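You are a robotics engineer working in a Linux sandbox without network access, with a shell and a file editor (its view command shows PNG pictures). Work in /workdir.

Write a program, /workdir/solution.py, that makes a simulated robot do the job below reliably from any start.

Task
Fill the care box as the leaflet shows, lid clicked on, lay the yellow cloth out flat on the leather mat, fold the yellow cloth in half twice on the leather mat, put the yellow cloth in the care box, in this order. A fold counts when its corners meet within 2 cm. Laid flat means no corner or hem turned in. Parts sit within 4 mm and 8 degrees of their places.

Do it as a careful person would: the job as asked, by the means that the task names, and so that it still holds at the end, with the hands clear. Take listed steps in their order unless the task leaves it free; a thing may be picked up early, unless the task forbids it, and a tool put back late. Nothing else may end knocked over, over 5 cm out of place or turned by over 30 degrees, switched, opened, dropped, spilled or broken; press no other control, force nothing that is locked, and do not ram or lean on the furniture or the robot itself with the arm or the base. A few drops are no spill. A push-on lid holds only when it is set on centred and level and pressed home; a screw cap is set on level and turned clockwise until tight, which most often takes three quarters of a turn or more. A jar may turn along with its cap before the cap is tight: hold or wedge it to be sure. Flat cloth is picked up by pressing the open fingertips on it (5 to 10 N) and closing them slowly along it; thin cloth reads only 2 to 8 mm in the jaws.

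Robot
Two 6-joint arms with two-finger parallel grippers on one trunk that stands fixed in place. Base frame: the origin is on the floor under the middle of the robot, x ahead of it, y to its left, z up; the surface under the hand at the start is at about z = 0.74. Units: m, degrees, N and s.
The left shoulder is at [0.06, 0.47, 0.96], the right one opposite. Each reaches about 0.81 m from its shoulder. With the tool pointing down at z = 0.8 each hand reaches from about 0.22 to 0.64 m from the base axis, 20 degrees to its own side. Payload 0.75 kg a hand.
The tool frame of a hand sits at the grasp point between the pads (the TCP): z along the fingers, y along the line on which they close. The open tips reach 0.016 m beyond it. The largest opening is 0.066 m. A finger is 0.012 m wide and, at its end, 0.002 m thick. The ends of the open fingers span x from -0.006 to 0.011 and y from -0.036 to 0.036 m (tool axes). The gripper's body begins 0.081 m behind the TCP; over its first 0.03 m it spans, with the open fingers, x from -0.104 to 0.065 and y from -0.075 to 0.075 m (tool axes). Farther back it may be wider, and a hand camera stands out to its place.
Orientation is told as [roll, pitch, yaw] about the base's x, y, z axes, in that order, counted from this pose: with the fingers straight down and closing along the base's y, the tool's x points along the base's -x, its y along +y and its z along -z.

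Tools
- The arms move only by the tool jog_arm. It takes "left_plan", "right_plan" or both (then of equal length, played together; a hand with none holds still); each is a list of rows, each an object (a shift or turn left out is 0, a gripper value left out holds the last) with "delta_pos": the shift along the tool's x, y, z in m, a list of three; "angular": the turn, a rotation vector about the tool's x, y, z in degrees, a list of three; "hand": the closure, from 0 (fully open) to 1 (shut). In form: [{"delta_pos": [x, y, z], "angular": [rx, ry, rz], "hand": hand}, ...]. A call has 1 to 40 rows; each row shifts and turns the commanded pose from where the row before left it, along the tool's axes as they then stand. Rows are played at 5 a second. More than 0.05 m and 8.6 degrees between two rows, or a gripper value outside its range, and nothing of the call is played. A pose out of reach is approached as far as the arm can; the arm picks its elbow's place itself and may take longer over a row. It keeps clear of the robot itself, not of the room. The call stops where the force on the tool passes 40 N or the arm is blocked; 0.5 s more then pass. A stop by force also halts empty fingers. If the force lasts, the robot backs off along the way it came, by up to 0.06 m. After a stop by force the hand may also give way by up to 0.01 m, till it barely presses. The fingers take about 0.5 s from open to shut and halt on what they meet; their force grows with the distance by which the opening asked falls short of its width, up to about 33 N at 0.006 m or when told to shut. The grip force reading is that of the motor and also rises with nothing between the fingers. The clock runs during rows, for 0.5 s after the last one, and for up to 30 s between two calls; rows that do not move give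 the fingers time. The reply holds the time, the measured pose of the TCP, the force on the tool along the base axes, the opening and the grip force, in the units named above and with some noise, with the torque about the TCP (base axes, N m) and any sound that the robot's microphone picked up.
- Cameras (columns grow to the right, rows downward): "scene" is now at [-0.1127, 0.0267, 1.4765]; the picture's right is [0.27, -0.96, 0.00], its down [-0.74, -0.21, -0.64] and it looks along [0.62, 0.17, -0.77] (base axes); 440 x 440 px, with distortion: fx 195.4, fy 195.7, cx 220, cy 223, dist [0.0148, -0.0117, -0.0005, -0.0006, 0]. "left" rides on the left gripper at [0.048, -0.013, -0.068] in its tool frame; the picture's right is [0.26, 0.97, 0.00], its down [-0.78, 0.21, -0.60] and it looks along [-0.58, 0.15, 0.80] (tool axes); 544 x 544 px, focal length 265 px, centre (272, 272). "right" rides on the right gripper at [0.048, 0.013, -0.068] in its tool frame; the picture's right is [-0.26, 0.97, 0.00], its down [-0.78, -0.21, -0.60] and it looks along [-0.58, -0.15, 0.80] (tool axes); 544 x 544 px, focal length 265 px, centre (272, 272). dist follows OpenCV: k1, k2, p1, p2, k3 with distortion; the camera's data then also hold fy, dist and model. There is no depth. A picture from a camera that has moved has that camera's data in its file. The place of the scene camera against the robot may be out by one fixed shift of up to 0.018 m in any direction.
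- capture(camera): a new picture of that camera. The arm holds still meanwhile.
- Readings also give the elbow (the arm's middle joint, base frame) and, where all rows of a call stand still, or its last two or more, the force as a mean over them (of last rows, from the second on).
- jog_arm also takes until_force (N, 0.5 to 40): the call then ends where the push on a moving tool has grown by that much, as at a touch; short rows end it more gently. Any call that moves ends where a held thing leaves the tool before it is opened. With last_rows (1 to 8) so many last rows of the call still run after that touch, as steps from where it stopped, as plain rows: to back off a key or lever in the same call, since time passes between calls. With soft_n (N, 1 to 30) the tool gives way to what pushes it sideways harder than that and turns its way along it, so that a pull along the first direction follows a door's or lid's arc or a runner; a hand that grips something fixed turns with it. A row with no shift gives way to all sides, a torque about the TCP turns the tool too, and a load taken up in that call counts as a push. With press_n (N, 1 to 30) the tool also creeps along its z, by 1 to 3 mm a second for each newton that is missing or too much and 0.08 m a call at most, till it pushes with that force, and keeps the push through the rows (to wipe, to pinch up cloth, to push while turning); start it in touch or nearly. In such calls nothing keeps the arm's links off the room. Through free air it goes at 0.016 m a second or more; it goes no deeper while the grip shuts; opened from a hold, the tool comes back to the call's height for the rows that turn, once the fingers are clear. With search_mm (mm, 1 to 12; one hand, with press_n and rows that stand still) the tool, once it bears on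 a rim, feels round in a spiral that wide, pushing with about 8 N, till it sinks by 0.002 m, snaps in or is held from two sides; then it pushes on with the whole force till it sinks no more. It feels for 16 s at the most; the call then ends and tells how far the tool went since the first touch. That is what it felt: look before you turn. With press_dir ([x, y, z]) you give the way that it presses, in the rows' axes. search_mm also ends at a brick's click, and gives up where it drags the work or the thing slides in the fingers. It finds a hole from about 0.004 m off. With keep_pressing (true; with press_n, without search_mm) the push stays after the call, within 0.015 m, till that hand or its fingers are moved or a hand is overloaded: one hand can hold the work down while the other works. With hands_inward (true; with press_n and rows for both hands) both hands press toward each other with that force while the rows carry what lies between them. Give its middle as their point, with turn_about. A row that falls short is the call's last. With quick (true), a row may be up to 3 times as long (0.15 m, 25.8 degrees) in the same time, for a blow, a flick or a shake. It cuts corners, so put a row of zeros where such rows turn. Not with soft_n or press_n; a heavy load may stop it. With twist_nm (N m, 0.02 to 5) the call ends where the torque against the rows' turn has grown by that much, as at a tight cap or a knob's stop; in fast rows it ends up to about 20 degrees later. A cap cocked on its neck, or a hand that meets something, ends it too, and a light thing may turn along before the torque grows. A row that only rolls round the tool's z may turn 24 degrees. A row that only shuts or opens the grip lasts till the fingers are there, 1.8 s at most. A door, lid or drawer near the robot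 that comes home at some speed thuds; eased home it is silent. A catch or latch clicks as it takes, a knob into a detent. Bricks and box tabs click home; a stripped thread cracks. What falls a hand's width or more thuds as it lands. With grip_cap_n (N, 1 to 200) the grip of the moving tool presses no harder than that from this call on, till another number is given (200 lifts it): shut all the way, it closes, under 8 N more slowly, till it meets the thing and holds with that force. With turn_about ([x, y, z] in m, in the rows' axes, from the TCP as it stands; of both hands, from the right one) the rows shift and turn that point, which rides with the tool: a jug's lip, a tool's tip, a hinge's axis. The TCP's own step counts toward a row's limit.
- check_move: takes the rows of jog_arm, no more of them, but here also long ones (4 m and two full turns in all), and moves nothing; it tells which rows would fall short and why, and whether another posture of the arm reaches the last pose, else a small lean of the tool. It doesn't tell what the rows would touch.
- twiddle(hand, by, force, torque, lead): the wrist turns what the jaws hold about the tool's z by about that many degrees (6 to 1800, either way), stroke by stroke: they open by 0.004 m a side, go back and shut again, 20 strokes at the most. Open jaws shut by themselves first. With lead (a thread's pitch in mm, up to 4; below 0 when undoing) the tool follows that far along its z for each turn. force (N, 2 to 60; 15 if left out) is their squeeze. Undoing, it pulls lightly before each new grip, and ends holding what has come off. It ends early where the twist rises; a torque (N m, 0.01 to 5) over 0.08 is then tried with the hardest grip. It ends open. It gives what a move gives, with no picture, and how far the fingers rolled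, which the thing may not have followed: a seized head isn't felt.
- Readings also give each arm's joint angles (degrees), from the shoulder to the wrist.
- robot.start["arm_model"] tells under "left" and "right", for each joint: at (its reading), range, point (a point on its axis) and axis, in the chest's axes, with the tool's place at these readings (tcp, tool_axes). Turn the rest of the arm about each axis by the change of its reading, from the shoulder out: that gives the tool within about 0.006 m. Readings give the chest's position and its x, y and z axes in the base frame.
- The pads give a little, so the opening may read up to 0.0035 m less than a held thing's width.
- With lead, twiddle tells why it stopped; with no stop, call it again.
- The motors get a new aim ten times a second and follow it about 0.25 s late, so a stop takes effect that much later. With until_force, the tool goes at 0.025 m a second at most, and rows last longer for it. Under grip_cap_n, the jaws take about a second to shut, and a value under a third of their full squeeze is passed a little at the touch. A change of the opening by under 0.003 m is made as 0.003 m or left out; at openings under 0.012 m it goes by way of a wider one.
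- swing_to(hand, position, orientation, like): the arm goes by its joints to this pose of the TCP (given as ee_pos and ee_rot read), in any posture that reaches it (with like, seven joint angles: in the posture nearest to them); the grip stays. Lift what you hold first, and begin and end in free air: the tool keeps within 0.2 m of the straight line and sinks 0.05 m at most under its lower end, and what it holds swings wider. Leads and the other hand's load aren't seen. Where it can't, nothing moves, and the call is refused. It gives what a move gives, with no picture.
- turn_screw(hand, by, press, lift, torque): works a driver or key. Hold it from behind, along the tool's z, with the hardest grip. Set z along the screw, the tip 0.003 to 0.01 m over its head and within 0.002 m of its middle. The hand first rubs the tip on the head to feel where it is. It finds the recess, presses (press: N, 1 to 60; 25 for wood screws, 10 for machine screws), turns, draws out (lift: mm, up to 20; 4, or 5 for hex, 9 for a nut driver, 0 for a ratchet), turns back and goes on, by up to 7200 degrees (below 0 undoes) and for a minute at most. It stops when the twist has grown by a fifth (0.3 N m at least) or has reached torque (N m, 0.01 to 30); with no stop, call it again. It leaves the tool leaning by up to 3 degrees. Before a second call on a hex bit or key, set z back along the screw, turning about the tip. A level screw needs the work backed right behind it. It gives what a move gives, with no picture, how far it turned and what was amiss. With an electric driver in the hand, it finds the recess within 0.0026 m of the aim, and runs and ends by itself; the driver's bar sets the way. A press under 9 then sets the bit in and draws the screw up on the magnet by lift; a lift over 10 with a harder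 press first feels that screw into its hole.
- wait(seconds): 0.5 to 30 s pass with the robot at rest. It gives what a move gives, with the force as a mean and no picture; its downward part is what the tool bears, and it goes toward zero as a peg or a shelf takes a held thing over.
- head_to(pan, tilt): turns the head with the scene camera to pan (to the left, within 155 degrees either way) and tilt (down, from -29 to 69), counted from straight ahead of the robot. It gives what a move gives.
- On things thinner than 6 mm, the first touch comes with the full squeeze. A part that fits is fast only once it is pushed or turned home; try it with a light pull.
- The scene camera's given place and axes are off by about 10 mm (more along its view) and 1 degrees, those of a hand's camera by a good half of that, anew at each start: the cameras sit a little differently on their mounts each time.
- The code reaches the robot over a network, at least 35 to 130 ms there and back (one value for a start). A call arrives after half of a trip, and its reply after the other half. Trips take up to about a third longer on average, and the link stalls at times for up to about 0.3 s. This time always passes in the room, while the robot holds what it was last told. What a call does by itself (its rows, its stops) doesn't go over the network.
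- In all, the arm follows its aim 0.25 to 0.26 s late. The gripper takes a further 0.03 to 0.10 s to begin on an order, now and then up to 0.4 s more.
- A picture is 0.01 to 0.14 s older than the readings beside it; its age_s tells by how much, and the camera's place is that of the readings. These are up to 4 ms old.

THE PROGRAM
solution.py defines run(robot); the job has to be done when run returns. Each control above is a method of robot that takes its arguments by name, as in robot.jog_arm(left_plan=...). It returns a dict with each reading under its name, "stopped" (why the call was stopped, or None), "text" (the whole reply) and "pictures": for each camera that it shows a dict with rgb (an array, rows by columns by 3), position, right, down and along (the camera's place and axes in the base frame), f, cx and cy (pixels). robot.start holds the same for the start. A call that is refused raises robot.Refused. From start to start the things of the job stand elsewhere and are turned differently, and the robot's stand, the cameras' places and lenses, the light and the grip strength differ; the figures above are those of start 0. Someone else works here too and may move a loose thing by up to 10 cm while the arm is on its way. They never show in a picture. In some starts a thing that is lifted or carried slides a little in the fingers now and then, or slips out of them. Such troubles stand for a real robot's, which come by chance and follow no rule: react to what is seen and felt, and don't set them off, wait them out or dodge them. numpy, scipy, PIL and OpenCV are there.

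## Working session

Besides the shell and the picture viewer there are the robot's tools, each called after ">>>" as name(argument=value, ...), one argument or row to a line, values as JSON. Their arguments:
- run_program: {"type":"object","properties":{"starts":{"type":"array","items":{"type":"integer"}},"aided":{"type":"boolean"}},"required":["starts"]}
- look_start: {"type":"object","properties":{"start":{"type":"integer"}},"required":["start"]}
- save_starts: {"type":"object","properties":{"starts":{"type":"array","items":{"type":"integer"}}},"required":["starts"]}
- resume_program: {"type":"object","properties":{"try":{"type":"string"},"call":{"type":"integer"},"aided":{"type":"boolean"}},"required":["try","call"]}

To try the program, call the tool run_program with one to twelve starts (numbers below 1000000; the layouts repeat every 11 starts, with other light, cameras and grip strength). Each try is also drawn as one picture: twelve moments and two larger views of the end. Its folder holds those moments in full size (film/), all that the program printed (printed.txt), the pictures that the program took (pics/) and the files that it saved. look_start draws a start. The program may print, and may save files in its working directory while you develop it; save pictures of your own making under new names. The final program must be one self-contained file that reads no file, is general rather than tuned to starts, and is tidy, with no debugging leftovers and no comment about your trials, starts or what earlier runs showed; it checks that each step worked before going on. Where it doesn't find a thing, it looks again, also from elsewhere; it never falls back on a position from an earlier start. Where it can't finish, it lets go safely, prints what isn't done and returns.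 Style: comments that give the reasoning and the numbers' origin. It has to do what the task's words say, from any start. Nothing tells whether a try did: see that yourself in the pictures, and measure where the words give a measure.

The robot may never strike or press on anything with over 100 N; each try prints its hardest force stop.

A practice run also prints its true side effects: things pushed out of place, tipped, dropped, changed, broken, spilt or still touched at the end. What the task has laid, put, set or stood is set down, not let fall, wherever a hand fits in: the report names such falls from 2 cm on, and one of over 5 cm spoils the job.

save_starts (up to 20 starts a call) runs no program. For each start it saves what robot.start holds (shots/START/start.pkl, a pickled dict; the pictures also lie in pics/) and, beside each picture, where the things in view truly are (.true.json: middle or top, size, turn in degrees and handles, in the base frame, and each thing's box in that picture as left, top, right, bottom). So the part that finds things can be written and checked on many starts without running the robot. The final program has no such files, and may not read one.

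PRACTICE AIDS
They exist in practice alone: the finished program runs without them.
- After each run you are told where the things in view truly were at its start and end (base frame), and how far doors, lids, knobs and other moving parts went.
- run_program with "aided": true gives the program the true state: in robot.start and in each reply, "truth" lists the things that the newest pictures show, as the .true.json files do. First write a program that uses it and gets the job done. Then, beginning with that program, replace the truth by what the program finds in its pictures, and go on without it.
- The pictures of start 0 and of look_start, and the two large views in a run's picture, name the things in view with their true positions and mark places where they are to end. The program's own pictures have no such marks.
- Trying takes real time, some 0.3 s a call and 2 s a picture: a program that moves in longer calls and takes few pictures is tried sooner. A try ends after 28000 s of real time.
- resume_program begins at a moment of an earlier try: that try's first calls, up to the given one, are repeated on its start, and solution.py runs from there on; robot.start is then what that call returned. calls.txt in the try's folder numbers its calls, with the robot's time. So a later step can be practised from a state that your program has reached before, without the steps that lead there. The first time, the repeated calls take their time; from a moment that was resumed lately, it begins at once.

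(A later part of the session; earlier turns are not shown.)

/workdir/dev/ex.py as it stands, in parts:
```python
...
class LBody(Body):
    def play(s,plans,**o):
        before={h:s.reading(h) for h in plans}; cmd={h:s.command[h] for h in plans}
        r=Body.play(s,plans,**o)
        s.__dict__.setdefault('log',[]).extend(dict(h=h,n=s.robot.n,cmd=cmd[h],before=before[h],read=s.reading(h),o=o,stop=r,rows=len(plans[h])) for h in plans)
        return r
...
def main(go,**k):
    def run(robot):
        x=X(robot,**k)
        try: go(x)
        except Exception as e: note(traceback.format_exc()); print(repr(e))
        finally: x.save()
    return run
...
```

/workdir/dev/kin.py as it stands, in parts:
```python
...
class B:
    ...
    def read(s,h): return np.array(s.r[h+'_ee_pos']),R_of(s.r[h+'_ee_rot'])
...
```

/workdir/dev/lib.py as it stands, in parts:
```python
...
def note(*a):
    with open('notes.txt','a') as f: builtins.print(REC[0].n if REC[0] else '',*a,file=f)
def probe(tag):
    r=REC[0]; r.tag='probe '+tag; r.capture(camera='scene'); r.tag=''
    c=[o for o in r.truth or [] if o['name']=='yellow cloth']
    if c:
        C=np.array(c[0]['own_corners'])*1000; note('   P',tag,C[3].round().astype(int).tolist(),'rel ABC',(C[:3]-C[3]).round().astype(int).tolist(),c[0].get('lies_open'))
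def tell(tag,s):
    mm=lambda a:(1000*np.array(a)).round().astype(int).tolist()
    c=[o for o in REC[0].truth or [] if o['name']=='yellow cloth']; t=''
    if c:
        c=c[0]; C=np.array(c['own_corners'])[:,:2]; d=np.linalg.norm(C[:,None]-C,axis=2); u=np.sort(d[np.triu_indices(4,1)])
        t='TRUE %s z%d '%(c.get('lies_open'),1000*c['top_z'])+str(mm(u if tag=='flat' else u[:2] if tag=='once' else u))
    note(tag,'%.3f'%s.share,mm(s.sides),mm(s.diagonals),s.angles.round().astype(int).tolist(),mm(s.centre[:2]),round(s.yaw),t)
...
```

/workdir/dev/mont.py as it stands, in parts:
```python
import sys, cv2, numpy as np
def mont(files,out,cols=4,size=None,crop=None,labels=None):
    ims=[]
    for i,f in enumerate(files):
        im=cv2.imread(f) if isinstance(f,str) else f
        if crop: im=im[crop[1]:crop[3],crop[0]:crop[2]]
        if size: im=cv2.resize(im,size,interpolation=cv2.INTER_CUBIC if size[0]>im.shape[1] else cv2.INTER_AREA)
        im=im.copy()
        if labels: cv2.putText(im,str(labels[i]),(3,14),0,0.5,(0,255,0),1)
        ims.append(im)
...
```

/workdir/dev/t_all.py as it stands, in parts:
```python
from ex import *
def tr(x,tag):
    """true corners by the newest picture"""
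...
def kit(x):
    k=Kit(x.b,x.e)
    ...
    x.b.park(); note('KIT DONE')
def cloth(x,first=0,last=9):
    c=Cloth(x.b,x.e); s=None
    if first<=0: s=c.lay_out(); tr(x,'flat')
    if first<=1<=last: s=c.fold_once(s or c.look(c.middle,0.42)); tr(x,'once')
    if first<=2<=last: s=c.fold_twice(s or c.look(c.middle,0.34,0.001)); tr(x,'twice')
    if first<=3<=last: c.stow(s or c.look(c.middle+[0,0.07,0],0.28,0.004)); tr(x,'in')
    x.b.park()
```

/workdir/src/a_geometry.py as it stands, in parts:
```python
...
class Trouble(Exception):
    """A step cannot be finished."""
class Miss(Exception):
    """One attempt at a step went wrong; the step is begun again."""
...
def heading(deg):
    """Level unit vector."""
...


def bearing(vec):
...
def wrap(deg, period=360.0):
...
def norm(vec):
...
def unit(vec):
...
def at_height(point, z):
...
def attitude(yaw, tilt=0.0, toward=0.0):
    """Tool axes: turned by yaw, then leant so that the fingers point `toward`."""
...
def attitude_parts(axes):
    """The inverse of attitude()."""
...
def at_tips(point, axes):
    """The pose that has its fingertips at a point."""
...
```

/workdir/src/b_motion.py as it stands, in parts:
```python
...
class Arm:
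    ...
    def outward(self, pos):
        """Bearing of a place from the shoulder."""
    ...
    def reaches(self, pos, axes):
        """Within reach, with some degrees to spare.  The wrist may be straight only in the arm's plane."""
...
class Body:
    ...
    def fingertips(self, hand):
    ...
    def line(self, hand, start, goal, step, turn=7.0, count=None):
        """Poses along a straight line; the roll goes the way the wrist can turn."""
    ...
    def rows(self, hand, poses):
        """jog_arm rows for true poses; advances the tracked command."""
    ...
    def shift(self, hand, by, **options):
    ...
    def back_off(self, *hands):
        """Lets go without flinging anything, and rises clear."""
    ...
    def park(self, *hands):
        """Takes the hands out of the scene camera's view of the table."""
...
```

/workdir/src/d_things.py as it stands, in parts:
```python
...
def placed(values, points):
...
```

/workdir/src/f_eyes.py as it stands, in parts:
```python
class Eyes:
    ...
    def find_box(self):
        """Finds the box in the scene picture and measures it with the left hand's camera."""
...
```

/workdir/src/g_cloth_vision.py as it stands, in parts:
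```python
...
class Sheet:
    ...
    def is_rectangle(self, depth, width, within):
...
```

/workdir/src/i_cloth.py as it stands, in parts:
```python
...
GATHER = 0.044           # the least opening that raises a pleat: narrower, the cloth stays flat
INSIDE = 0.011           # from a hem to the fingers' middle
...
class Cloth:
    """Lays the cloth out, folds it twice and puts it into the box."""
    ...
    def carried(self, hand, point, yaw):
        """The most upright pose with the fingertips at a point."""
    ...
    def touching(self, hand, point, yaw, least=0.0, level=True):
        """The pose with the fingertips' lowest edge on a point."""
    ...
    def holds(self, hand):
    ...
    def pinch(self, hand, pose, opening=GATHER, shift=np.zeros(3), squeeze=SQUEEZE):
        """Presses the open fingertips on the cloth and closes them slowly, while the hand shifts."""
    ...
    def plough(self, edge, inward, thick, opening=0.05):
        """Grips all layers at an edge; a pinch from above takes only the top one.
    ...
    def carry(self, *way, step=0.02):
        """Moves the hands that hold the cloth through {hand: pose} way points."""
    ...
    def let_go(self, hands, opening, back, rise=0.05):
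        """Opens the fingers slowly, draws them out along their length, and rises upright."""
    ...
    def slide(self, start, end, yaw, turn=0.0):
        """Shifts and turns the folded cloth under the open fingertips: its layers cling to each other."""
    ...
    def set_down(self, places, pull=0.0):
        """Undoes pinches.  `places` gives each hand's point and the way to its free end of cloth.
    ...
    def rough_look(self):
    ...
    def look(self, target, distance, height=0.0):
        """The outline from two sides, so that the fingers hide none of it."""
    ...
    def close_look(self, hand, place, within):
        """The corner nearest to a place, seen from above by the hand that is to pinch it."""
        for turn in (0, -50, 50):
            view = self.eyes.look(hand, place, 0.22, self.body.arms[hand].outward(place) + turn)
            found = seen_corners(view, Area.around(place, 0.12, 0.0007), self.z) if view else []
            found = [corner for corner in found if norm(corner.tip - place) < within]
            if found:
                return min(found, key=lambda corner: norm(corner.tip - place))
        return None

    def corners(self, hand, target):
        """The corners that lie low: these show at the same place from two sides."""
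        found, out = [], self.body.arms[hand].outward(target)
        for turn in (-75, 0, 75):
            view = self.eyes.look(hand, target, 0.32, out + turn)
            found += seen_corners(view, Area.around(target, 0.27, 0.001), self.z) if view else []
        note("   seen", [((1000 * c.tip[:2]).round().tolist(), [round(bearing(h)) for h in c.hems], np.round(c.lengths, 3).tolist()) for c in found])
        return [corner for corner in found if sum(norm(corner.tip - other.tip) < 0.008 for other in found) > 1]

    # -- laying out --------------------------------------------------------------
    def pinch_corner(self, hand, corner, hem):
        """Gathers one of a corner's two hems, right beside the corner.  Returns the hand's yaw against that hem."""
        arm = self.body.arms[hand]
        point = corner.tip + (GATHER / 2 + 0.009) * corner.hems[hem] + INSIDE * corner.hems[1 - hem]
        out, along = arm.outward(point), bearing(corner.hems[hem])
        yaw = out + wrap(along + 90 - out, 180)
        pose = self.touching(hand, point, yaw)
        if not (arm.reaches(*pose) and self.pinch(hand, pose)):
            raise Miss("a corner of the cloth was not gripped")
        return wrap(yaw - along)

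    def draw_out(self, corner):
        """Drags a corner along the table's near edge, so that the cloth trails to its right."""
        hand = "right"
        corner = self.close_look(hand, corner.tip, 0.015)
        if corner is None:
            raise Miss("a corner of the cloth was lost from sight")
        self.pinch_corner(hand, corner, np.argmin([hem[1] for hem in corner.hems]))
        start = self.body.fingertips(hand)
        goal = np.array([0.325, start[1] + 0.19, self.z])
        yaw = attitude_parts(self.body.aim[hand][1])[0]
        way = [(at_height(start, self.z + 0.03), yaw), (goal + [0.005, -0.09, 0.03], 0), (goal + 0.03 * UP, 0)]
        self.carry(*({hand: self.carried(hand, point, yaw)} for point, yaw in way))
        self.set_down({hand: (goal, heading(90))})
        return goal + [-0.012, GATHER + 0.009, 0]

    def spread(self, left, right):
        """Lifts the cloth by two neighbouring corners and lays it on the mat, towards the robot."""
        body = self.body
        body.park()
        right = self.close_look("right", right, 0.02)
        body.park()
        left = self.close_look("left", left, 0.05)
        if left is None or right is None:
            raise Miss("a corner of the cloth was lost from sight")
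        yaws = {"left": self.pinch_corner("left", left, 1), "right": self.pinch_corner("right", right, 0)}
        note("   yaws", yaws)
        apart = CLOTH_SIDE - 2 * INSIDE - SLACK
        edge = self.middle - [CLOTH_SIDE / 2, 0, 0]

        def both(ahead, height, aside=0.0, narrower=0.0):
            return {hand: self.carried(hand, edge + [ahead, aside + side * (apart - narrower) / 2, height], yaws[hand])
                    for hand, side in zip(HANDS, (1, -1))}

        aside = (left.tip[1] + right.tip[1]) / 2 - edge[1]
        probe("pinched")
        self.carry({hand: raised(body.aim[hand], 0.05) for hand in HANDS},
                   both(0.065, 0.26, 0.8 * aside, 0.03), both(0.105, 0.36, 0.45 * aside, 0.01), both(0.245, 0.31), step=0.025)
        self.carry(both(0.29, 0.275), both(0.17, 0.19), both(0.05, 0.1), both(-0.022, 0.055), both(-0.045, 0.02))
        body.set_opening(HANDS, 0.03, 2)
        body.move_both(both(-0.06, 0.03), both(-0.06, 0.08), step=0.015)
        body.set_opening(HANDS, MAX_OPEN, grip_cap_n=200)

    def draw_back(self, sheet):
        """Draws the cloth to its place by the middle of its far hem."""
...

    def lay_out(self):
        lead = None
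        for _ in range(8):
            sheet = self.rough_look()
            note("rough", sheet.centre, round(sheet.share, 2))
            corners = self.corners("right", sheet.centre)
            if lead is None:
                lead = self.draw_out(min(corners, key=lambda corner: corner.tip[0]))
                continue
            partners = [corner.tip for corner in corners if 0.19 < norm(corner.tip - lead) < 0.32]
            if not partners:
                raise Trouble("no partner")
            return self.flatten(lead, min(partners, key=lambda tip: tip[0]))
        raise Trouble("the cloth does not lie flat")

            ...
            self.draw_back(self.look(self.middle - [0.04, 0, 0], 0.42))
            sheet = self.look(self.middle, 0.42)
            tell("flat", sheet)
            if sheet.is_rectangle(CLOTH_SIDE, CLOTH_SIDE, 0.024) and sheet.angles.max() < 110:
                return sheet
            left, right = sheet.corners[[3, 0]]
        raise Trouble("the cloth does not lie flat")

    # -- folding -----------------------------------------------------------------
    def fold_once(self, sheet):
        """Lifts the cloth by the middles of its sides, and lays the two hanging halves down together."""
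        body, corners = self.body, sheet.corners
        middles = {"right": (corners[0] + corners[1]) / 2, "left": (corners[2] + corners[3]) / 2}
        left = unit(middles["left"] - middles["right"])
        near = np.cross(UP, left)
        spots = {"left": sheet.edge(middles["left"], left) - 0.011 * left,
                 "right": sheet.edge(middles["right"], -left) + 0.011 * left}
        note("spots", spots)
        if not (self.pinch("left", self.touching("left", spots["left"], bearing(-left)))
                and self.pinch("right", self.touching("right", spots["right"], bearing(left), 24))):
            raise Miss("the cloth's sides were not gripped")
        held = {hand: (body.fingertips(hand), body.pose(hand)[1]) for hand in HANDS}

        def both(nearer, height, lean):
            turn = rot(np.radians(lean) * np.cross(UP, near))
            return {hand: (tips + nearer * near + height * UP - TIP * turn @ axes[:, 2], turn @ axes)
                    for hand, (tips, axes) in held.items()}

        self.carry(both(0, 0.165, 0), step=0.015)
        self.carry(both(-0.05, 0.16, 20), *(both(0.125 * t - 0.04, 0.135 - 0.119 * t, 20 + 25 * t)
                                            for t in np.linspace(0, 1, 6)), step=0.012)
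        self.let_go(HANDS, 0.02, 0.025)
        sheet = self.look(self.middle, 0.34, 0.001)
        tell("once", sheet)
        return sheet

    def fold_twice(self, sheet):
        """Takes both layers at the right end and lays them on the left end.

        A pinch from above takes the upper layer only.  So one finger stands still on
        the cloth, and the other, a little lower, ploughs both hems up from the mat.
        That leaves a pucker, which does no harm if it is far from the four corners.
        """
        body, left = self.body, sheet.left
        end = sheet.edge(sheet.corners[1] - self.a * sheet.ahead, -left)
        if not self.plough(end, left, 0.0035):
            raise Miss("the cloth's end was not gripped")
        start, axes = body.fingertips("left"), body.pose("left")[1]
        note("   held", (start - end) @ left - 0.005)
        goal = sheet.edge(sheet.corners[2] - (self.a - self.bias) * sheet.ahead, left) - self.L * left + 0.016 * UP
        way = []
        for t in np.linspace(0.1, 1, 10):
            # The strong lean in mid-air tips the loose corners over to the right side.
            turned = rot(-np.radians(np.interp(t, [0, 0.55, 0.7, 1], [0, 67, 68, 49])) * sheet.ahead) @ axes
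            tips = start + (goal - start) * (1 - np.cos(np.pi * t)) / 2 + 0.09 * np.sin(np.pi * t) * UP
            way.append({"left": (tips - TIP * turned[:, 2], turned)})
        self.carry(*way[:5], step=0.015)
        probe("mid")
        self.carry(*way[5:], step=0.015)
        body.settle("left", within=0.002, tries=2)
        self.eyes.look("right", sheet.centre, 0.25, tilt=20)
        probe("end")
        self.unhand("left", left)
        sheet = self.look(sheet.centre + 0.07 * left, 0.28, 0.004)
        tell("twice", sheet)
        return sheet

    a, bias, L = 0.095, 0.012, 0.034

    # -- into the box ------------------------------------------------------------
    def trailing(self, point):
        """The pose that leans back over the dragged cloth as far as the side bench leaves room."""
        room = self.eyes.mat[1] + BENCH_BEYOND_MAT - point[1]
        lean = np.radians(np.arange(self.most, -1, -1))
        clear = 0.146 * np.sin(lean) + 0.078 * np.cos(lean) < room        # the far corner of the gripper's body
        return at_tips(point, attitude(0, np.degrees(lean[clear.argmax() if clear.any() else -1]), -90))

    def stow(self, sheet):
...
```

```bash
cd /workdir; cp src/i_cloth.py dev/i_cloth_v1.txt; python - <<'EOF'
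s=open('src/i_cloth.py').read()
a=s.index('    def draw_out(self, corner):'); b=s.index('    def spread(self, left, right):')
s=s[:a]+'''    def draw_out(self, corner):
        """Lays the cloth down in a line to the right of one corner, and returns that corner's place.

        The right hand only drags it along the table's near edge.  The left hand has room
        to lift it till it hangs free, which undoes whatever folds it has.
        """
        hand = "right" if corner.tip[1] < self.middle[1] - 0.22 else "left"
        corner = self.close_look(hand, corner.tip, 0.015)
        self.pinch_corner(hand, corner)
        start, yaw = self.body.fingertips(hand), attitude_parts(self.body.aim[hand][1])[0]
        if hand == "right":
            goal = np.array([0.325, min(start[1] + 0.19, self.middle[1] - 0.12), self.z])
            way = [(at_height(start, self.z + 0.03), yaw), (goal + [0.005, -0.09, 0.03], 0)]
        else:
            goal = np.array([0.38, self.middle[1] + 0.05, self.z])
            way = [(start + 0.2 * UP, yaw), (goal + [0, -0.2, 0.42], 0), (goal + [0, -0.31, 0.37], 0)]
        self.carry(*({hand: self.carried(hand, point, yaw)} for point, yaw in way + [(goal + 0.03 * UP, 0)]))
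        self.set_down({hand: (goal, heading(90))})
        return goal + [-0.012, GATHER + 0.009, 0]

'''+s[b:]
s=s.replace('''                return min(found, key=lambda corner: norm(corner.tip - place))
        return None
''','''                return min(found, key=lambda corner: norm(corner.tip - place))
        raise Miss("a corner of the cloth was lost from sight")
''')
a=s.index('    def pinch_corner('); b=s.index('    def draw_out(')
s=s[:a]+'''    def corner_grip(self, hand, corner, hem):
        """The pose that gathers one of a corner's two hems, right beside the corner."""
        point = corner.tip + (GATHER / 2 + 0.009) * corner.hems[hem] + INSIDE * corner.hems[1 - hem]
        out = self.body.arms[hand].outward(point)
        return self.touching(hand, point, out + wrap(bearing(corner.hems[hem]) + 90 - out, 180))

    def pinch_corner(self, hand, corner, hem=None):
        """Returns the hand's yaw against the hem, which is the one that runs to the right unless told."""
        hem = np.argmin([way[1] for way in corner.hems]) if hem is None else hem
        pose = self.corner_grip(hand, corner, hem)
        if not (self.body.arms[hand].reaches(*pose) and self.pinch(hand, pose)):
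            raise Miss("a corner of the cloth was not gripped")
        return wrap(attitude_parts(pose[1])[0] - bearing(corner.hems[hem]))

'''+s[b:]
s=s.replace('''        if left is None or right is None:
            raise Miss("a corner of the cloth was lost from sight")
''','')
a=s.index('    def lay_out(self):'); b=s.index('    # -- folding')
s=s[:a]+'''    def is_flat(self, sheet):
        return sheet.is_rectangle(CLOTH_SIDE, CLOTH_SIDE, 0.024) and sheet.angles.max() < 112 and sheet.share > 0.93

    def lay_out(self):
        """Works on the cloth, from whatever state, till it lies flat at its place."""
        lead, tried, spreads = None, [], 0
        for _ in range(12):
            try:
                sheet = self.rough_look()
                note("rough", sheet.centre, round(sheet.share, 2))
                if sheet.share > 0.8 and spreads < 3:
                    sheet = self.look(sheet.centre, 0.42)
                    tell("flat", sheet)
                    if self.is_flat(sheet) and norm(sheet.centre - self.middle) < 0.02 and abs(sheet.yaw) < 6:
                        return sheet
                    pair = sheet.corners[[3, 0]]
                else:
                    tips = self.corners(sheet.centre)
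                    partners = [tip for tip in tips if lead is not None and 0.19 < norm(tip - lead) < 0.32]
                    if not partners:
                        fresh = [tip for tip in tips if all(norm(tip - other) > 0.02 for other in tried)]
                        tried.append(min(fresh or tips or sheet.corners, key=lambda tip: tip[0]))
                        lead, spreads = None, 0
                        lead = self.draw_out(tried[-1])
                        continue
                    pair = lead, min(partners, key=lambda tip: tip[0])
                lead, spreads = None, spreads + 1
                self.spread(*pair)
                self.draw_back(self.look(self.middle - [0.04, 0, 0], 0.42))
            except Miss as miss:
                self.recover(miss)
        raise Trouble("the cloth does not lie flat")

    def recover(self, miss):
        """Lowers what the hands still hold of the cloth, and lets go."""
        print(f"{miss}; trying again")
        body, plans = self.body, {}
        for hand in HANDS:
            if self.holds(hand):
                low = self.carried(hand, at_height(body.fingertips(hand), self.z + 0.03), attitude_parts(body.aim[hand][1])[0])
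                plans[hand] = body.rows(hand, body.line(hand, body.aim[hand], low, 0.02))
        if plans:
            body.play(plans)
        body.back_off(*HANDS)

'''+s[b:]
s=s.replace('''    def corners(self, hand, target):
        """The corners that lie low: these show at the same place from two sides."""
        found, out = [], self.body.arms[hand].outward(target)
''','''    def hand_for(self, place):
        return "right" if place[1] < self.middle[1] - 0.16 else "left"

    def corners(self, target):
        """The tips of the corners that lie low: these show at the same place from two sides."""
        hand, found = self.hand_for(target), []
        out = self.body.arms[hand].outward(target)
''')
s=s.replace("return [corner for corner in found if sum(","return [corner.tip for corner in found if sum(")
s=s.replace('''    def draw_out(self, corner):''','''    def draw_out(self, tip):''').replace('''        hand = "right" if corner.tip[1] < self.middle[1] - 0.22 else "left"
        corner = self.close_look(hand, corner.tip, 0.015)
        self.pinch_corner(hand, corner)
''','''        hand = self.hand_for(tip + [0, 0.07, 0])
        self.body.park(*(other for other in HANDS if other != hand))
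        self.pinch_corner(hand, self.close_look(hand, tip, 0.015))
''')
s=s.replace('''        tell("once", sheet)
        return sheet
''','''        tell("once", sheet)
        if not sheet.is_rectangle(0.48 * CLOTH_SIDE, CLOTH_SIDE, 0.018):
            raise Miss("the first fold is uneven")
        return sheet
''')
s=s.replace('''        self.carry(*way[:5], step=0.015)
        probe("mid")
        self.carry(*way[5:], step=0.015)
''','''        self.carry(*way, step=0.015)
''').replace('''        self.eyes.look("right", sheet.centre, 0.25, tilt=20)
        probe("end")
''','').replace('''        tell("twice", sheet)
        return sheet

    a, bias, L = 0.095, 0.012, 0.034
''','''        tell("twice", sheet)
        if not sheet.is_rectangle(0.49 * CLOTH_SIDE, 0.49 * CLOTH_SIDE, 0.018):
            raise Miss("the second fold is uneven")
        return sheet
''').replace('self.a * sheet','0.095 * sheet').replace('(self.a - self.bias)','0.083').replace('self.L *','0.034 *')
a=s.index('    # -- into the box')
s=s[:a]+'''    def fold(self):
        for _ in range(4):
            try:
                return self.fold_twice(self.fold_once(self.lay_out()))
            except Miss as miss:
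                self.recover(miss)
        raise Trouble("the cloth is not folded")

    # -- into the box ------------------------------------------------------------
    def stow(self, sheet):
        """Drags the cloth into the tray by its first fold: held at any other edge, its layers shift."""
        tray = placed(self.eyes.find_box(), [*TRAY, BOX_FLOOR - BOX_HEIGHT])
        place = np.array([tray[0], self.middle[1] + 0.03, sheet.centre[2]])
        self.slide(sheet.centre, place, sheet.yaw, -95 - sheet.yaw)
        sheet = self.look(place, 0.28, 0.004)
        tell("turned", sheet)
        edge = sheet.edge(sheet.centre, sheet.left)
        if not self.plough(edge, -sheet.left, 0.006, 0.035):
            raise Miss("the folded cloth was not gripped")
        probe("shut")
        way = [[tray[0], edge[1] + 0.02, self.z + 0.042], tray + [0, -0.09, 0.04], tray + [0, -0.02, 0.035], tray + [0, 0.045, 0.017]]
        for point in way:
            self.carry({"left": at_tips(point, attitude(0))}, step=0.015)
            probe("in")
        self.let_go(["left"], 0.03, 0.0)
        for _ in range(3):
            sheet = self.look(tray, 0.28, tray[2] - self.z + 0.005)
            tell("stowed", sheet)
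            gap = at_height(tray - sheet.centre, 0)
            if norm(gap) < 0.012:
                break
            start = sheet.centre + 0.03 * unit(gap)
            self.slide(start, start + gap, -90)
'''
open('src/i_cloth.py','w').write(s)
s=open('dev/t_all.py').read()
s=s[:s.index('def cloth(')]+'''def cloth(x):
    c=Cloth(x.b,x.e); c.stow(c.fold()); tr(x,'in'); x.b.park()
'''
open('dev/t_all.py','w').write(s)
EOF
cat > solution.py <<'EOF'
import sys; sys.path.insert(0,'/workdir/dev')
from t_all import *
def go(x): kit(x); cloth(x)
run=main(go,survey=True)
EOF
python -c "
import sys; sys.path.insert(0,'dev')
import lib"
```

```text
(no output)
```

>>> run_program(
  starts=[0,1,3,4,5,6,7,8,9,10],
  aided=true,
)

```text
start 0: the program ran to its end; ended at 967 s after 699 calls; force stops 0; side effects: none; picture: runs/102_start0/film.png
truly, at the start (base frame, m): care box middle [0.435, 0.39, 0.753], turned -28.0 degrees; polish tin middle [0.567, -0.036, 0.759], turned -91.0 degrees; polish brush middle [0.638, -0.175, 0.757], turned 77.0 degrees; polish tin lid middle [0.513, -0.116, 0.745], turned -83.0 degrees; yellow cloth middle [0.389, -0.132, 0.758], its own corners [[0.358, -0.022, 0.741], [0.364, -0.124, 0.741], [0.49, -0.228, 0.741], [0.319, -0.151, 0.741]], 24% lying open; leather mat top [0.455, 0.195, 0.742], turned -90.0 degrees; care box top [0.418, 0.357, 0.747], turned -28.0 degrees; long candle arm middle [0.31, -0.595, 0.769], turned -90.0 degrees; candlestick foot middle [0.49, -0.595, 0.819], turned -90.0 degrees; drip pan middle [0.41, -0.355, 0.745], turned -90.0 degrees; drip pan middle [0.315, -0.355, 0.745], turned -90.0 degrees
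truly, at the end (base frame, m): care box middle [0.455, 0.504, 0.751], turned -89.0 degrees; yellow cloth middle [0.399, 0.149, 0.752], its own corners [[0.391, 0.232, 0.743], [0.456, 0.007, 0.741], [0.407, 0.052, 0.748], [0.376, 0.208, 0.743]], 36% lying open; leather mat top [0.455, 0.195, 0.742], turned -90.0 degrees; care box top [0.418, 0.504, 0.745], turned -89.0 degrees; drip pan middle [0.315, -0.26, 0.745], turned -90.0 degrees; drip pan middle [0.41, -0.26, 0.745], turned -90.0 degrees; drip pan middle [0.315, -0.355, 0.745], turned -90.0 degrees; drip pan middle [0.41, -0.355, 0.745], turned -90.0 degrees; long candle arm middle [0.31, -0.595, 0.769], turned -90.0 degrees; drip pan middle [0.5, -0.307, 0.745], turned -90.0 degrees; candlestick foot middle [0.49, -0.595, 0.819], turned -90.0 degrees; short candle arm middle [0.585, -0.32, 0.767], turned -90.0 degrees
Trouble('the cloth does not lie flat')

start 1: the program ran to its end; ended at 724 s after 585 calls; force stops 0; side effects: none; picture: runs/102_start1/film.png
truly, at the start (base frame, m): care box middle [0.425, 0.459, 0.752], turned 81.0 degrees; polish tin middle [0.517, -0.023, 0.759], turned -69.0 degrees; polish brush middle [0.651, -0.134, 0.757], turned 77.0 degrees; polish tin lid middle [0.557, -0.11, 0.745], turned 173.0 degrees; yellow cloth middle [0.389, -0.132, 0.758], its own corners [[0.358, -0.022, 0.741], [0.364, -0.124, 0.741], [0.49, -0.229, 0.741], [0.319, -0.151, 0.741]], 24% lying open; leather mat top [0.455, 0.195, 0.742], turned -90.0 degrees; care box top [0.461, 0.453, 0.746], turned 81.0 degrees; drip pan middle [0.315, -0.26, 0.745], turned -90.0 degrees; drip pan middle [0.41, -0.26, 0.745], turned -90.0 degrees; drip pan middle [0.315, -0.355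, 0.745], turned -90.0 degrees; drip pan middle [0.5, -0.307, 0.745], turned -90.0 degrees; drip pan middle [0.41, -0.355, 0.745], turned -90.0 degrees; short candle arm middle [0.585, -0.32, 0.767], turned -90.0 degrees
truly, at the end (base frame, m): care box middle [0.457, 0.503, 0.751], turned -93.0 degrees; polish tin middle [0.565, 0.564, 0.764], turned -11.0 degrees; polish brush middle [0.561, 0.449, 0.771], turned 89.0 degrees; polish tin lid middle [0.565, 0.564, 0.78], turned -115.0 degrees; yellow cloth middle [0.389, -0.132, 0.758], its own corners [[0.358, -0.022, 0.741], [0.364, -0.124, 0.741], [0.49, -0.229, 0.741], [0.319, -0.151, 0.741]], 24% lying open; leather mat top [0.455, 0.195, 0.742], turned -90.0 degrees; care box top [0.42, 0.505, 0.745], turned -93.0 degrees; care kit leaflet middle [0.821, 0.238, 0.873], turned -90.0 degrees; drip pan middle [0.315, -0.355, 0.745], turned -90.0 degrees; drip pan middle [0.41, -0.355, 0.745], turned -90.0 degrees; long candle arm middle [0.31, -0.595, 0.769], turned -90.0 degrees; drip pan middle [0.315, -0.26, 0.745], turned -90.0 degrees; drip pan middle [0.41, -0.26, 0.745], turned -90.0 degrees; drip pan middle [0.5, -0.307, 0.745], turned -90.0 degrees; candlestick foot middle [0.49, -0.595, 0.819], turned -90.0 degrees; flat offcut middle [0.265, 0.752, 0.888], turned -173.0 degrees
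Trouble('the brush is not in its place')

start 3: the program ran to its end; ended at 1134 s after 773 calls; force stops 0; side effects: none; picture: runs/102_start3/film.png
truly, at the start (base frame, m): care box middle [0.387, 0.442, 0.752], turned -178.0 degrees; polish tin middle [0.661, 0.179, 0.76], turned -9.0 degrees; polish brush middle [0.559, -0.066, 0.757], turned -2.0 degrees; polish tin lid middle [0.614, -0.151, 0.745], turned 100.0 degrees; yellow cloth middle [0.389, -0.132, 0.758], its own corners [[0.358, -0.022, 0.741], [0.364, -0.124, 0.741], [0.49, -0.228, 0.741], [0.319, -0.151, 0.741]], 24% lying open; leather mat top [0.455, 0.195, 0.742], turned -90.0 degrees; care box top [0.385, 0.479, 0.746], turned -178.0 degrees; drip pan middle [0.315, -0.26, 0.745], turned -90.0 degrees; drip pan middle [0.41, -0.26, 0.745], turned -90.0 degrees; drip pan middle [0.5, -0.307, 0.745], turned -90.0 degrees; drip pan middle [0.315, -0.355, 0.745], turned -90.0 degrees; drip pan middle [0.41, -0.355, 0.745], turned -90.0 degrees; care kit leaflet middle [0.812, 0.159, 0.873], turned -87.0 degrees; short candle arm middle [0.585, -0.32, 0.767], turned -90.0 degrees
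truly, at the end (base frame, m): care box middle [0.455, 0.501, 0.751], turned -90.0 degrees; polish brush middle [0.56, 0.459, 0.763], turned 90.0 degrees; polish tin lid middle [0.561, 0.567, 0.78], turned 176.0 degrees; yellow cloth middle [0.375, 0.18, 0.756], its own corners [[0.334, 0.096, 0.744], [0.467, 0.14, 0.743], [0.386, 0.105, 0.743], [0.354, 0.114, 0.752]], 25% lying open; leather mat top [0.455, 0.195, 0.742], turned -90.0 degrees; care box top [0.418, 0.501, 0.745], turned -90.0 degrees; drip pan middle [0.315, -0.355, 0.745], turned -90.0 degrees; drip pan middle [0.41, -0.355, 0.745], turned -90.0 degrees; long candle arm middle [0.31, -0.595, 0.769], turned -90.0 degrees; drip pan middle [0.315, -0.26, 0.745], turned -90.0 degrees; drip pan middle [0.41, -0.26, 0.745], turned -90.0 degrees; drip pan middle [0.5, -0.307, 0.745], turned -90.0 degrees; candlestick foot middle [0.49, -0.595, 0.819], turned -90.0 degrees; short candle arm middle [0.585, -0.32, 0.767], turned -90.0 degrees; care kit leaflet middle [0.812, 0.159, 0.873], turned -87.0 degrees
Trouble('the cloth does not lie flat')

start 4: the program ran to its end; ended at 1425 s after 1016 calls; force stops 2, the hardest at 40 N; side effects: none; picture: runs/102_start4/film.png
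truly, at the start (base frame, m): care box middle [0.489, 0.428, 0.752], turned -101.0 degrees; polish tin middle [0.465, -0.044, 0.759], turned -2.0 degrees; polish brush middle [0.68, -0.155, 0.757], turned -9.0 degrees; polish tin lid middle [0.568, -0.142, 0.745], turned 91.0 degrees; yellow cloth middle [0.389, -0.132, 0.758], its own corners [[0.358, -0.022, 0.741], [0.364, -0.124, 0.741], [0.49, -0.229, 0.741], [0.319, -0.151, 0.741]], 24% lying open; leather mat top [0.455, 0.195, 0.742], turned -90.0 degrees; care box top [0.453, 0.435, 0.746], turned -101.0 degrees; long candle arm middle [0.31, -0.595, 0.769], turned -90.0 degrees; candlestick foot middle [0.49, -0.595, 0.819], turned -90.0 degrees
truly, at the end (base frame, m): care box middle [0.436, 0.505, 0.751], turned -91.0 degrees; polish tin lid middle [0.541, 0.569, 0.78], turned 163.0 degrees; yellow cloth middle [0.344, 0.136, 0.756], its own corners [[0.401, 0.159, 0.743], [0.33, 0.007, 0.75], [0.376, 0.0, 0.75], [0.35, 0.178, 0.75]], 25% lying open; leather mat top [0.455, 0.195, 0.742], turned -90.0 degrees; care box top [0.399, 0.506, 0.745], turned -91.0 degrees; drip pan middle [0.315, -0.26, 0.745], turned -90.0 degrees; drip pan middle [0.41, -0.26, 0.745], turned -90.0 degrees; drip pan middle [0.315, -0.355, 0.745], turned -90.0 degrees; long candle arm middle [0.31, -0.595, 0.769], turned -90.0 degrees; drip pan middle [0.41, -0.355, 0.745], turned -90.0 degrees; drip pan middle [0.5, -0.307, 0.745], turned -90.0 degrees; candlestick foot middle [0.49, -0.595, 0.819], turned -90.0 degrees; short candle arm middle [0.585, -0.32, 0.767], turned -90.0 degrees
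Trouble('the cloth does not lie flat')

start 5: the program ran to its end; ended at 516 s after 429 calls; force stops 0; side effects: none; picture: runs/102_start5/film.png
truly, at the start (base frame, m): care box middle [0.471, 0.415, 0.753], turned -11.0 degrees; polish tin middle [0.521, -0.056, 0.759], turned 172.0 degrees; polish brush middle [0.608, -0.087, 0.757], turned 102.0 degrees; polish tin lid middle [0.522, -0.142, 0.745], turned 95.0 degrees; yellow cloth middle [0.389, -0.132, 0.758], its own corners [[0.358, -0.022, 0.741], [0.364, -0.124, 0.741], [0.49, -0.228, 0.741], [0.319, -0.151, 0.741]], 24% lying open; leather mat top [0.455, 0.195, 0.742], turned -90.0 degrees; care box top [0.464, 0.378, 0.747], turned -11.0 degrees; drip pan middle [0.315, -0.26, 0.745], turned -90.0 degrees; drip pan middle [0.41, -0.26, 0.745], turned -90.0 degrees; drip pan middle [0.315, -0.355, 0.745], turned -90.0 degrees; drip pan middle [0.5, -0.307, 0.745], turned -90.0 degrees; drip pan middle [0.41, -0.355, 0.745], turned -90.0 degrees; short candle arm middle [0.585, -0.32, 0.767], turned -90.0 degrees
truly, at the end (base frame, m): care box middle [0.449, 0.502, 0.751], turned -90.0 degrees; polish brush middle [0.476, 0.027, 0.754], turned 14.0 degrees; polish tin lid middle [0.555, 0.567, 0.78], turned 165.0 degrees; yellow cloth middle [0.389, -0.132, 0.758], its own corners [[0.358, -0.022, 0.741], [0.364, -0.124, 0.741], [0.49, -0.228, 0.741], [0.319, -0.151, 0.741]], 24% lying open; leather mat top [0.455, 0.195, 0.742], turned -90.0 degrees; care box top [0.412, 0.502, 0.745], turned -90.0 degrees; drip pan middle [0.41, -0.26, 0.745], turned -90.0 degrees; drip pan middle [0.315, -0.355, 0.745], turned -90.0 degrees; drip pan middle [0.41, -0.355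, 0.745], turned -90.0 degrees; long candle arm middle [0.31, -0.595, 0.769], turned -90.0 degrees; drip pan middle [0.315, -0.26, 0.745], turned -90.0 degrees; care kit leaflet middle [0.821, 0.158, 0.873], turned -92.0 degrees; drip pan middle [0.5, -0.307, 0.745], turned -90.0 degrees; short candle arm middle [0.585, -0.32, 0.767], turned -90.0 degrees; candlestick foot middle [0.49, -0.595, 0.819], turned -90.0 degrees
Trouble('the brush is not in its place')

start 6: the program ran to its end; ended at 638 s after 477 calls; force stops 0; side effects: none; picture: runs/102_start6/film.png
truly, at the start (base frame, m): care box middle [0.489, 0.421, 0.753], turned -162.0 degrees; polish tin middle [0.576, -0.02, 0.759], turned -97.0 degrees; polish brush middle [0.676, 0.196, 0.757], turned -101.0 degrees; polish tin lid middle [0.616, -0.114, 0.745], turned -123.0 degrees; yellow cloth middle [0.389, -0.132, 0.758], its own corners [[0.358, -0.022, 0.741], [0.364, -0.124, 0.741], [0.49, -0.229, 0.741], [0.319, -0.151, 0.741]], 24% lying open; leather mat top [0.455, 0.195, 0.742], turned -90.0 degrees; care box top [0.478, 0.456, 0.746], turned -162.0 degrees; long candle arm middle [0.31, -0.595, 0.769], turned -90.0 degrees; candlestick foot middle [0.49, -0.595, 0.819], turned -90.0 degrees; drip pan middle [0.41, -0.355, 0.745], turned -90.0 degrees; drip pan middle [0.315, -0.355, 0.745], turned -90.0 degrees; candlestick leaflet middle [0.779, -0.595, 0.873], turned -90.0 degrees; drip pan middle [0.5, -0.307, 0.745], turned -90.0 degrees
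truly, at the end (base frame, m): care box middle [0.452, 0.503, 0.751], turned -90.0 degrees; polish tin middle [0.556, 0.568, 0.764], turned -31.0 degrees; polish brush middle [0.557, 0.461, 0.764], turned -90.0 degrees; polish tin lid middle [0.556, 0.568, 0.78], turned -46.0 degrees; yellow cloth middle [0.415, 0.502, 0.75], its own corners [[0.483, 0.429, 0.749], [0.45, 0.487, 0.747], [0.488, 0.448, 0.749], [0.47, 0.427, 0.746]], 25% lying open; leather mat top [0.455, 0.195, 0.742], turned -90.0 degrees; care box top [0.415, 0.503, 0.745], turned -90.0 degrees; flat offcut middle [0.265, 0.752, 0.888], turned -173.0 degrees; drip pan middle [0.315, -0.355, 0.745], turned -90.0 degrees; drip pan middle [0.41, -0.355, 0.745], turned -90.0 degrees; long candle arm middle [0.31, -0.595, 0.769], turned -90.0 degrees; drip pan middle [0.315, -0.26, 0.745], turned -90.0 degrees; drip pan middle [0.41, -0.26, 0.745], turned -90.0 degrees; drip pan middle [0.5, -0.307, 0.745], turned -90.0 degrees; large forged hook middle [0.07, 0.73, 0.883], turned -172.0 degrees; candlestick foot middle [0.49, -0.595, 0.819], turned -90.0 degrees

start 7: the program ran to its end; ended at 1055 s after 752 calls; force stops 0; side effects: none; picture: runs/102_start7/film.png
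truly, at the start (base frame, m): care box middle [0.454, 0.416, 0.753], turned 59.0 degrees; polish tin middle [0.493, -0.046, 0.759], turned -85.0 degrees; polish brush middle [0.628, -0.075, 0.757], turned -74.0 degrees; polish tin lid middle [0.661, 0.113, 0.747], turned 31.0 degrees; yellow cloth middle [0.389, -0.132, 0.758], its own corners [[0.358, -0.022, 0.741], [0.364, -0.124, 0.741], [0.49, -0.229, 0.741], [0.319, -0.151, 0.741]], 24% lying open; leather mat top [0.455, 0.195, 0.742], turned -90.0 degrees; care box top [0.486, 0.397, 0.747], turned 59.0 degrees; drip pan middle [0.315, -0.26, 0.745], turned -90.0 degrees; drip pan middle [0.41, -0.26, 0.745], turned -90.0 degrees; drip pan middle [0.315, -0.355, 0.745], turned -90.0 degrees; drip pan middle [0.41, -0.355, 0.745], turned -90.0 degrees; drip pan middle [0.5, -0.307, 0.745], turned -90.0 degrees
truly, at the end (base frame, m): care box middle [0.442, 0.504, 0.751], turned -90.0 degrees; polish tin middle [0.546, 0.571, 0.764], turned -27.0 degrees; polish brush middle [0.549, 0.465, 0.764], turned -90.0 degrees; polish tin lid middle [0.546, 0.571, 0.78], turned 60.0 degrees; yellow cloth middle [0.374, 0.134, 0.756], its own corners [[0.379, -0.016, 0.746], [0.33, 0.059, 0.775], [0.338, 0.195, 0.744], [0.347, 0.183, 0.748]], 40% lying open; leather mat top [0.455, 0.195, 0.742], turned -90.0 degrees; care box top [0.405, 0.504, 0.745], turned -90.0 degrees; drip pan middle [0.315, -0.355, 0.745], turned -90.0 degrees; drip pan middle [0.41, -0.355, 0.745], turned -90.0 degrees; long candle arm middle [0.31, -0.595, 0.769], turned -90.0 degrees; drip pan middle [0.315, -0.26, 0.745], turned -90.0 degrees; drip pan middle [0.41, -0.26, 0.745], turned -90.0 degrees; drip pan middle [0.5, -0.307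, 0.745], turned -90.0 degrees; candlestick foot middle [0.49, -0.595, 0.819], turned -90.0 degrees; short candle arm middle [0.585, -0.32, 0.767], turned -90.0 degrees
Trouble('the cloth does not lie flat')

start 8: the program ran to its end; ended at 793 s after 602 calls; force stops 1, the hardest at 40 N; side effects: none; picture: runs/102_start8/film.png
truly, at the start (base frame, m): care box middle [0.537, 0.444, 0.753], turned -9.0 degrees; polish tin middle [0.483, -0.009, 0.759], turned 81.0 degrees; polish brush middle [0.625, 0.081, 0.759], turned 124.0 degrees; polish tin lid middle [0.615, -0.061, 0.745], turned -85.0 degrees; yellow cloth middle [0.389, -0.082, 0.758], its own corners [[0.358, 0.028, 0.741], [0.364, -0.074, 0.741], [0.49, -0.179, 0.741], [0.319, -0.101, 0.741]], 24% lying open; leather mat top [0.455, 0.245, 0.742], turned -90.0 degrees; care box top [0.531, 0.408, 0.747], turned -9.0 degrees; drip pan middle [0.315, -0.21, 0.745], turned -90.0 degrees; drip pan middle [0.41, -0.21, 0.745], turned -90.0 degrees; care kit leaflet middle [0.805, 0.309, 0.873], turned -87.0 degrees; drip pan middle [0.315, -0.305, 0.745], turned -90.0 degrees; drip pan middle [0.41, -0.305, 0.745], turned -90.0 degrees
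truly, at the end (base frame, m): care box middle [0.456, 0.553, 0.751], turned -91.0 degrees; polish brush middle [0.561, 0.509, 0.762], turned 89.0 degrees; yellow cloth middle [0.347, 0.219, 0.754], its own corners [[0.4, 0.36, 0.773], [0.379, 0.214, 0.743], [0.351, 0.09, 0.743], [0.345, 0.204, 0.743]], 30% lying open; leather mat top [0.455, 0.245, 0.742], turned -90.0 degrees; care box top [0.419, 0.554, 0.745], turned -91.0 degrees; long candle arm middle [0.31, -0.545, 0.769], turned -90.0 degrees; drip pan middle [0.315, -0.305, 0.745], turned -90.0 degrees; drip pan middle [0.41, -0.305, 0.745], turned -90.0 degrees; drip pan middle [0.315, -0.21, 0.745], turned -90.0 degrees; candlestick foot middle [0.49, -0.545, 0.819], turned -90.0 degrees; drip pan middle [0.41, -0.21, 0.745], turned -90.0 degrees; drip pan middle [0.5, -0.257, 0.745], turned -90.0 degrees; short candle arm middle [0.585, -0.27, 0.767], turned -90.0 degrees
Trouble('the cloth does not lie flat')

start 9: the program ran to its end; ended at 1208 s after 799 calls; force stops 0; side effects: none; picture: runs/102_start9/film.png
truly, at the start (base frame, m): care box middle [0.414, 0.419, 0.753], turned 177.0 degrees; polish tin middle [0.59, -0.036, 0.759], turned -91.0 degrees; polish brush middle [0.645, -0.203, 0.757], turned -90.0 degrees; polish tin lid middle [0.522, -0.143, 0.745], turned 49.0 degrees; yellow cloth middle [0.389, -0.132, 0.758], its own corners [[0.358, -0.022, 0.741], [0.364, -0.124, 0.741], [0.49, -0.229, 0.741], [0.319, -0.151, 0.741]], 24% lying open; leather mat top [0.455, 0.195, 0.742], turned -90.0 degrees; care box top [0.416, 0.456, 0.746], turned 177.0 degrees; long candle arm middle [0.31, -0.595, 0.769], turned -90.0 degrees; candlestick foot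 middle [0.49, -0.595, 0.819], turned -90.0 degrees; care kit leaflet middle [0.771, 0.144, 0.873], turned -89.0 degrees; drip pan middle [0.41, -0.355, 0.745], turned -90.0 degrees; drip pan middle [0.315, -0.355, 0.745], turned -90.0 degrees
truly, at the end (base frame, m): care box middle [0.447, 0.503, 0.751], turned -90.0 degrees; polish tin middle [0.553, 0.569, 0.764], turned -27.0 degrees; polish brush middle [0.554, 0.458, 0.764], turned -91.0 degrees; polish tin lid middle [0.553, 0.569, 0.78], turned 119.0 degrees; yellow cloth middle [0.361, 0.097, 0.756], its own corners [[0.364, 0.025, 0.743], [0.401, 0.236, 0.75], [0.401, 0.169, 0.743], [0.313, -0.051, 0.767]], 36% lying open; leather mat top [0.455, 0.195, 0.742], turned -90.0 degrees; care box top [0.41, 0.503, 0.745], turned -90.0 degrees; drip pan middle [0.315, -0.26, 0.745], turned -90.0 degrees; drip pan middle [0.41, -0.26, 0.745], turned -90.0 degrees; drip pan middle [0.315, -0.355, 0.745], turned -90.0 degrees; drip pan middle [0.5, -0.307, 0.745], turned -90.0 degrees; drip pan middle [0.41, -0.355, 0.745], turned -90.0 degrees; flat offcut middle [0.265, 0.752, 0.888], turned -173.0 degrees; short candle arm middle [0.585, -0.32, 0.767], turned -90.0 degrees; large forged hook middle [0.07, 0.73, 0.883], turned -172.0 degrees; large forged hook middle [0.12, 0.82, 0.883], turned -158.0 degrees
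Trouble('the cloth does not lie flat')

start 10: the program ran to its end; ended at 750 s after 547 calls; force stops 0; side effects: none; picture: runs/102_start10/film.png
truly, at the start (base frame, m): care box middle [0.491, 0.42, 0.753], turned -123.0 degrees; polish tin middle [0.479, -0.052, 0.759], turned 141.0 degrees; polish brush middle [0.599, -0.077, 0.757], turned -94.0 degrees; polish tin lid middle [0.688, -0.198, 0.745], turned -65.0 degrees; yellow cloth middle [0.389, -0.132, 0.758], its own corners [[0.358, -0.022, 0.741], [0.364, -0.124, 0.741], [0.49, -0.229, 0.741], [0.319, -0.151, 0.741]], 24% lying open; leather mat top [0.455, 0.195, 0.742], turned -90.0 degrees; care box top [0.46, 0.441, 0.746], turned -123.0 degrees; drip pan middle [0.315, -0.26, 0.745], turned -90.0 degrees; drip pan middle [0.41, -0.26, 0.745], turned -90.0 degrees; drip pan middle [0.5, -0.307, 0.745], turned -90.0 degrees; drip pan middle [0.315, -0.355, 0.745], turned -90.0 degrees; drip pan middle [0.41, -0.355, 0.745], turned -90.0 degrees; short candle arm middle [0.585, -0.32, 0.767], turned -90.0 degrees
truly, at the end (base frame, m): care box middle [0.45, 0.503, 0.751], turned -90.0 degrees; polish tin middle [0.554, 0.569, 0.764], turned -155.0 degrees; polish brush middle [0.555, 0.46, 0.762], turned -91.0 degrees; polish tin lid middle [0.554, 0.569, 0.78], turned 18.0 degrees; yellow cloth middle [0.412, 0.501, 0.75], its own corners [[0.485, 0.425, 0.746], [0.418, 0.497, 0.747], [0.473, 0.464, 0.748], [0.472, 0.424, 0.746]], 26% lying open; leather mat top [0.455, 0.195, 0.742], turned -90.0 degrees; care box top [0.413, 0.504, 0.745], turned -90.0 degrees; flat offcut middle [0.265, 0.752, 0.888], turned -173.0 degrees; drip pan middle [0.315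, -0.355, 0.745], turned -90.0 degrees; drip pan middle [0.41, -0.355, 0.745], turned -90.0 degrees; long candle arm middle [0.31, -0.595, 0.769], turned -90.0 degrees; drip pan middle [0.315, -0.26, 0.745], turned -90.0 degrees; drip pan middle [0.41, -0.26, 0.745], turned -90.0 degrees; drip pan middle [0.5, -0.307, 0.745], turned -90.0 degrees; candlestick foot middle [0.49, -0.595, 0.819], turned -90.0 degrees; large forged hook middle [0.07, 0.73, 0.883], turned -172.0 degrees
```

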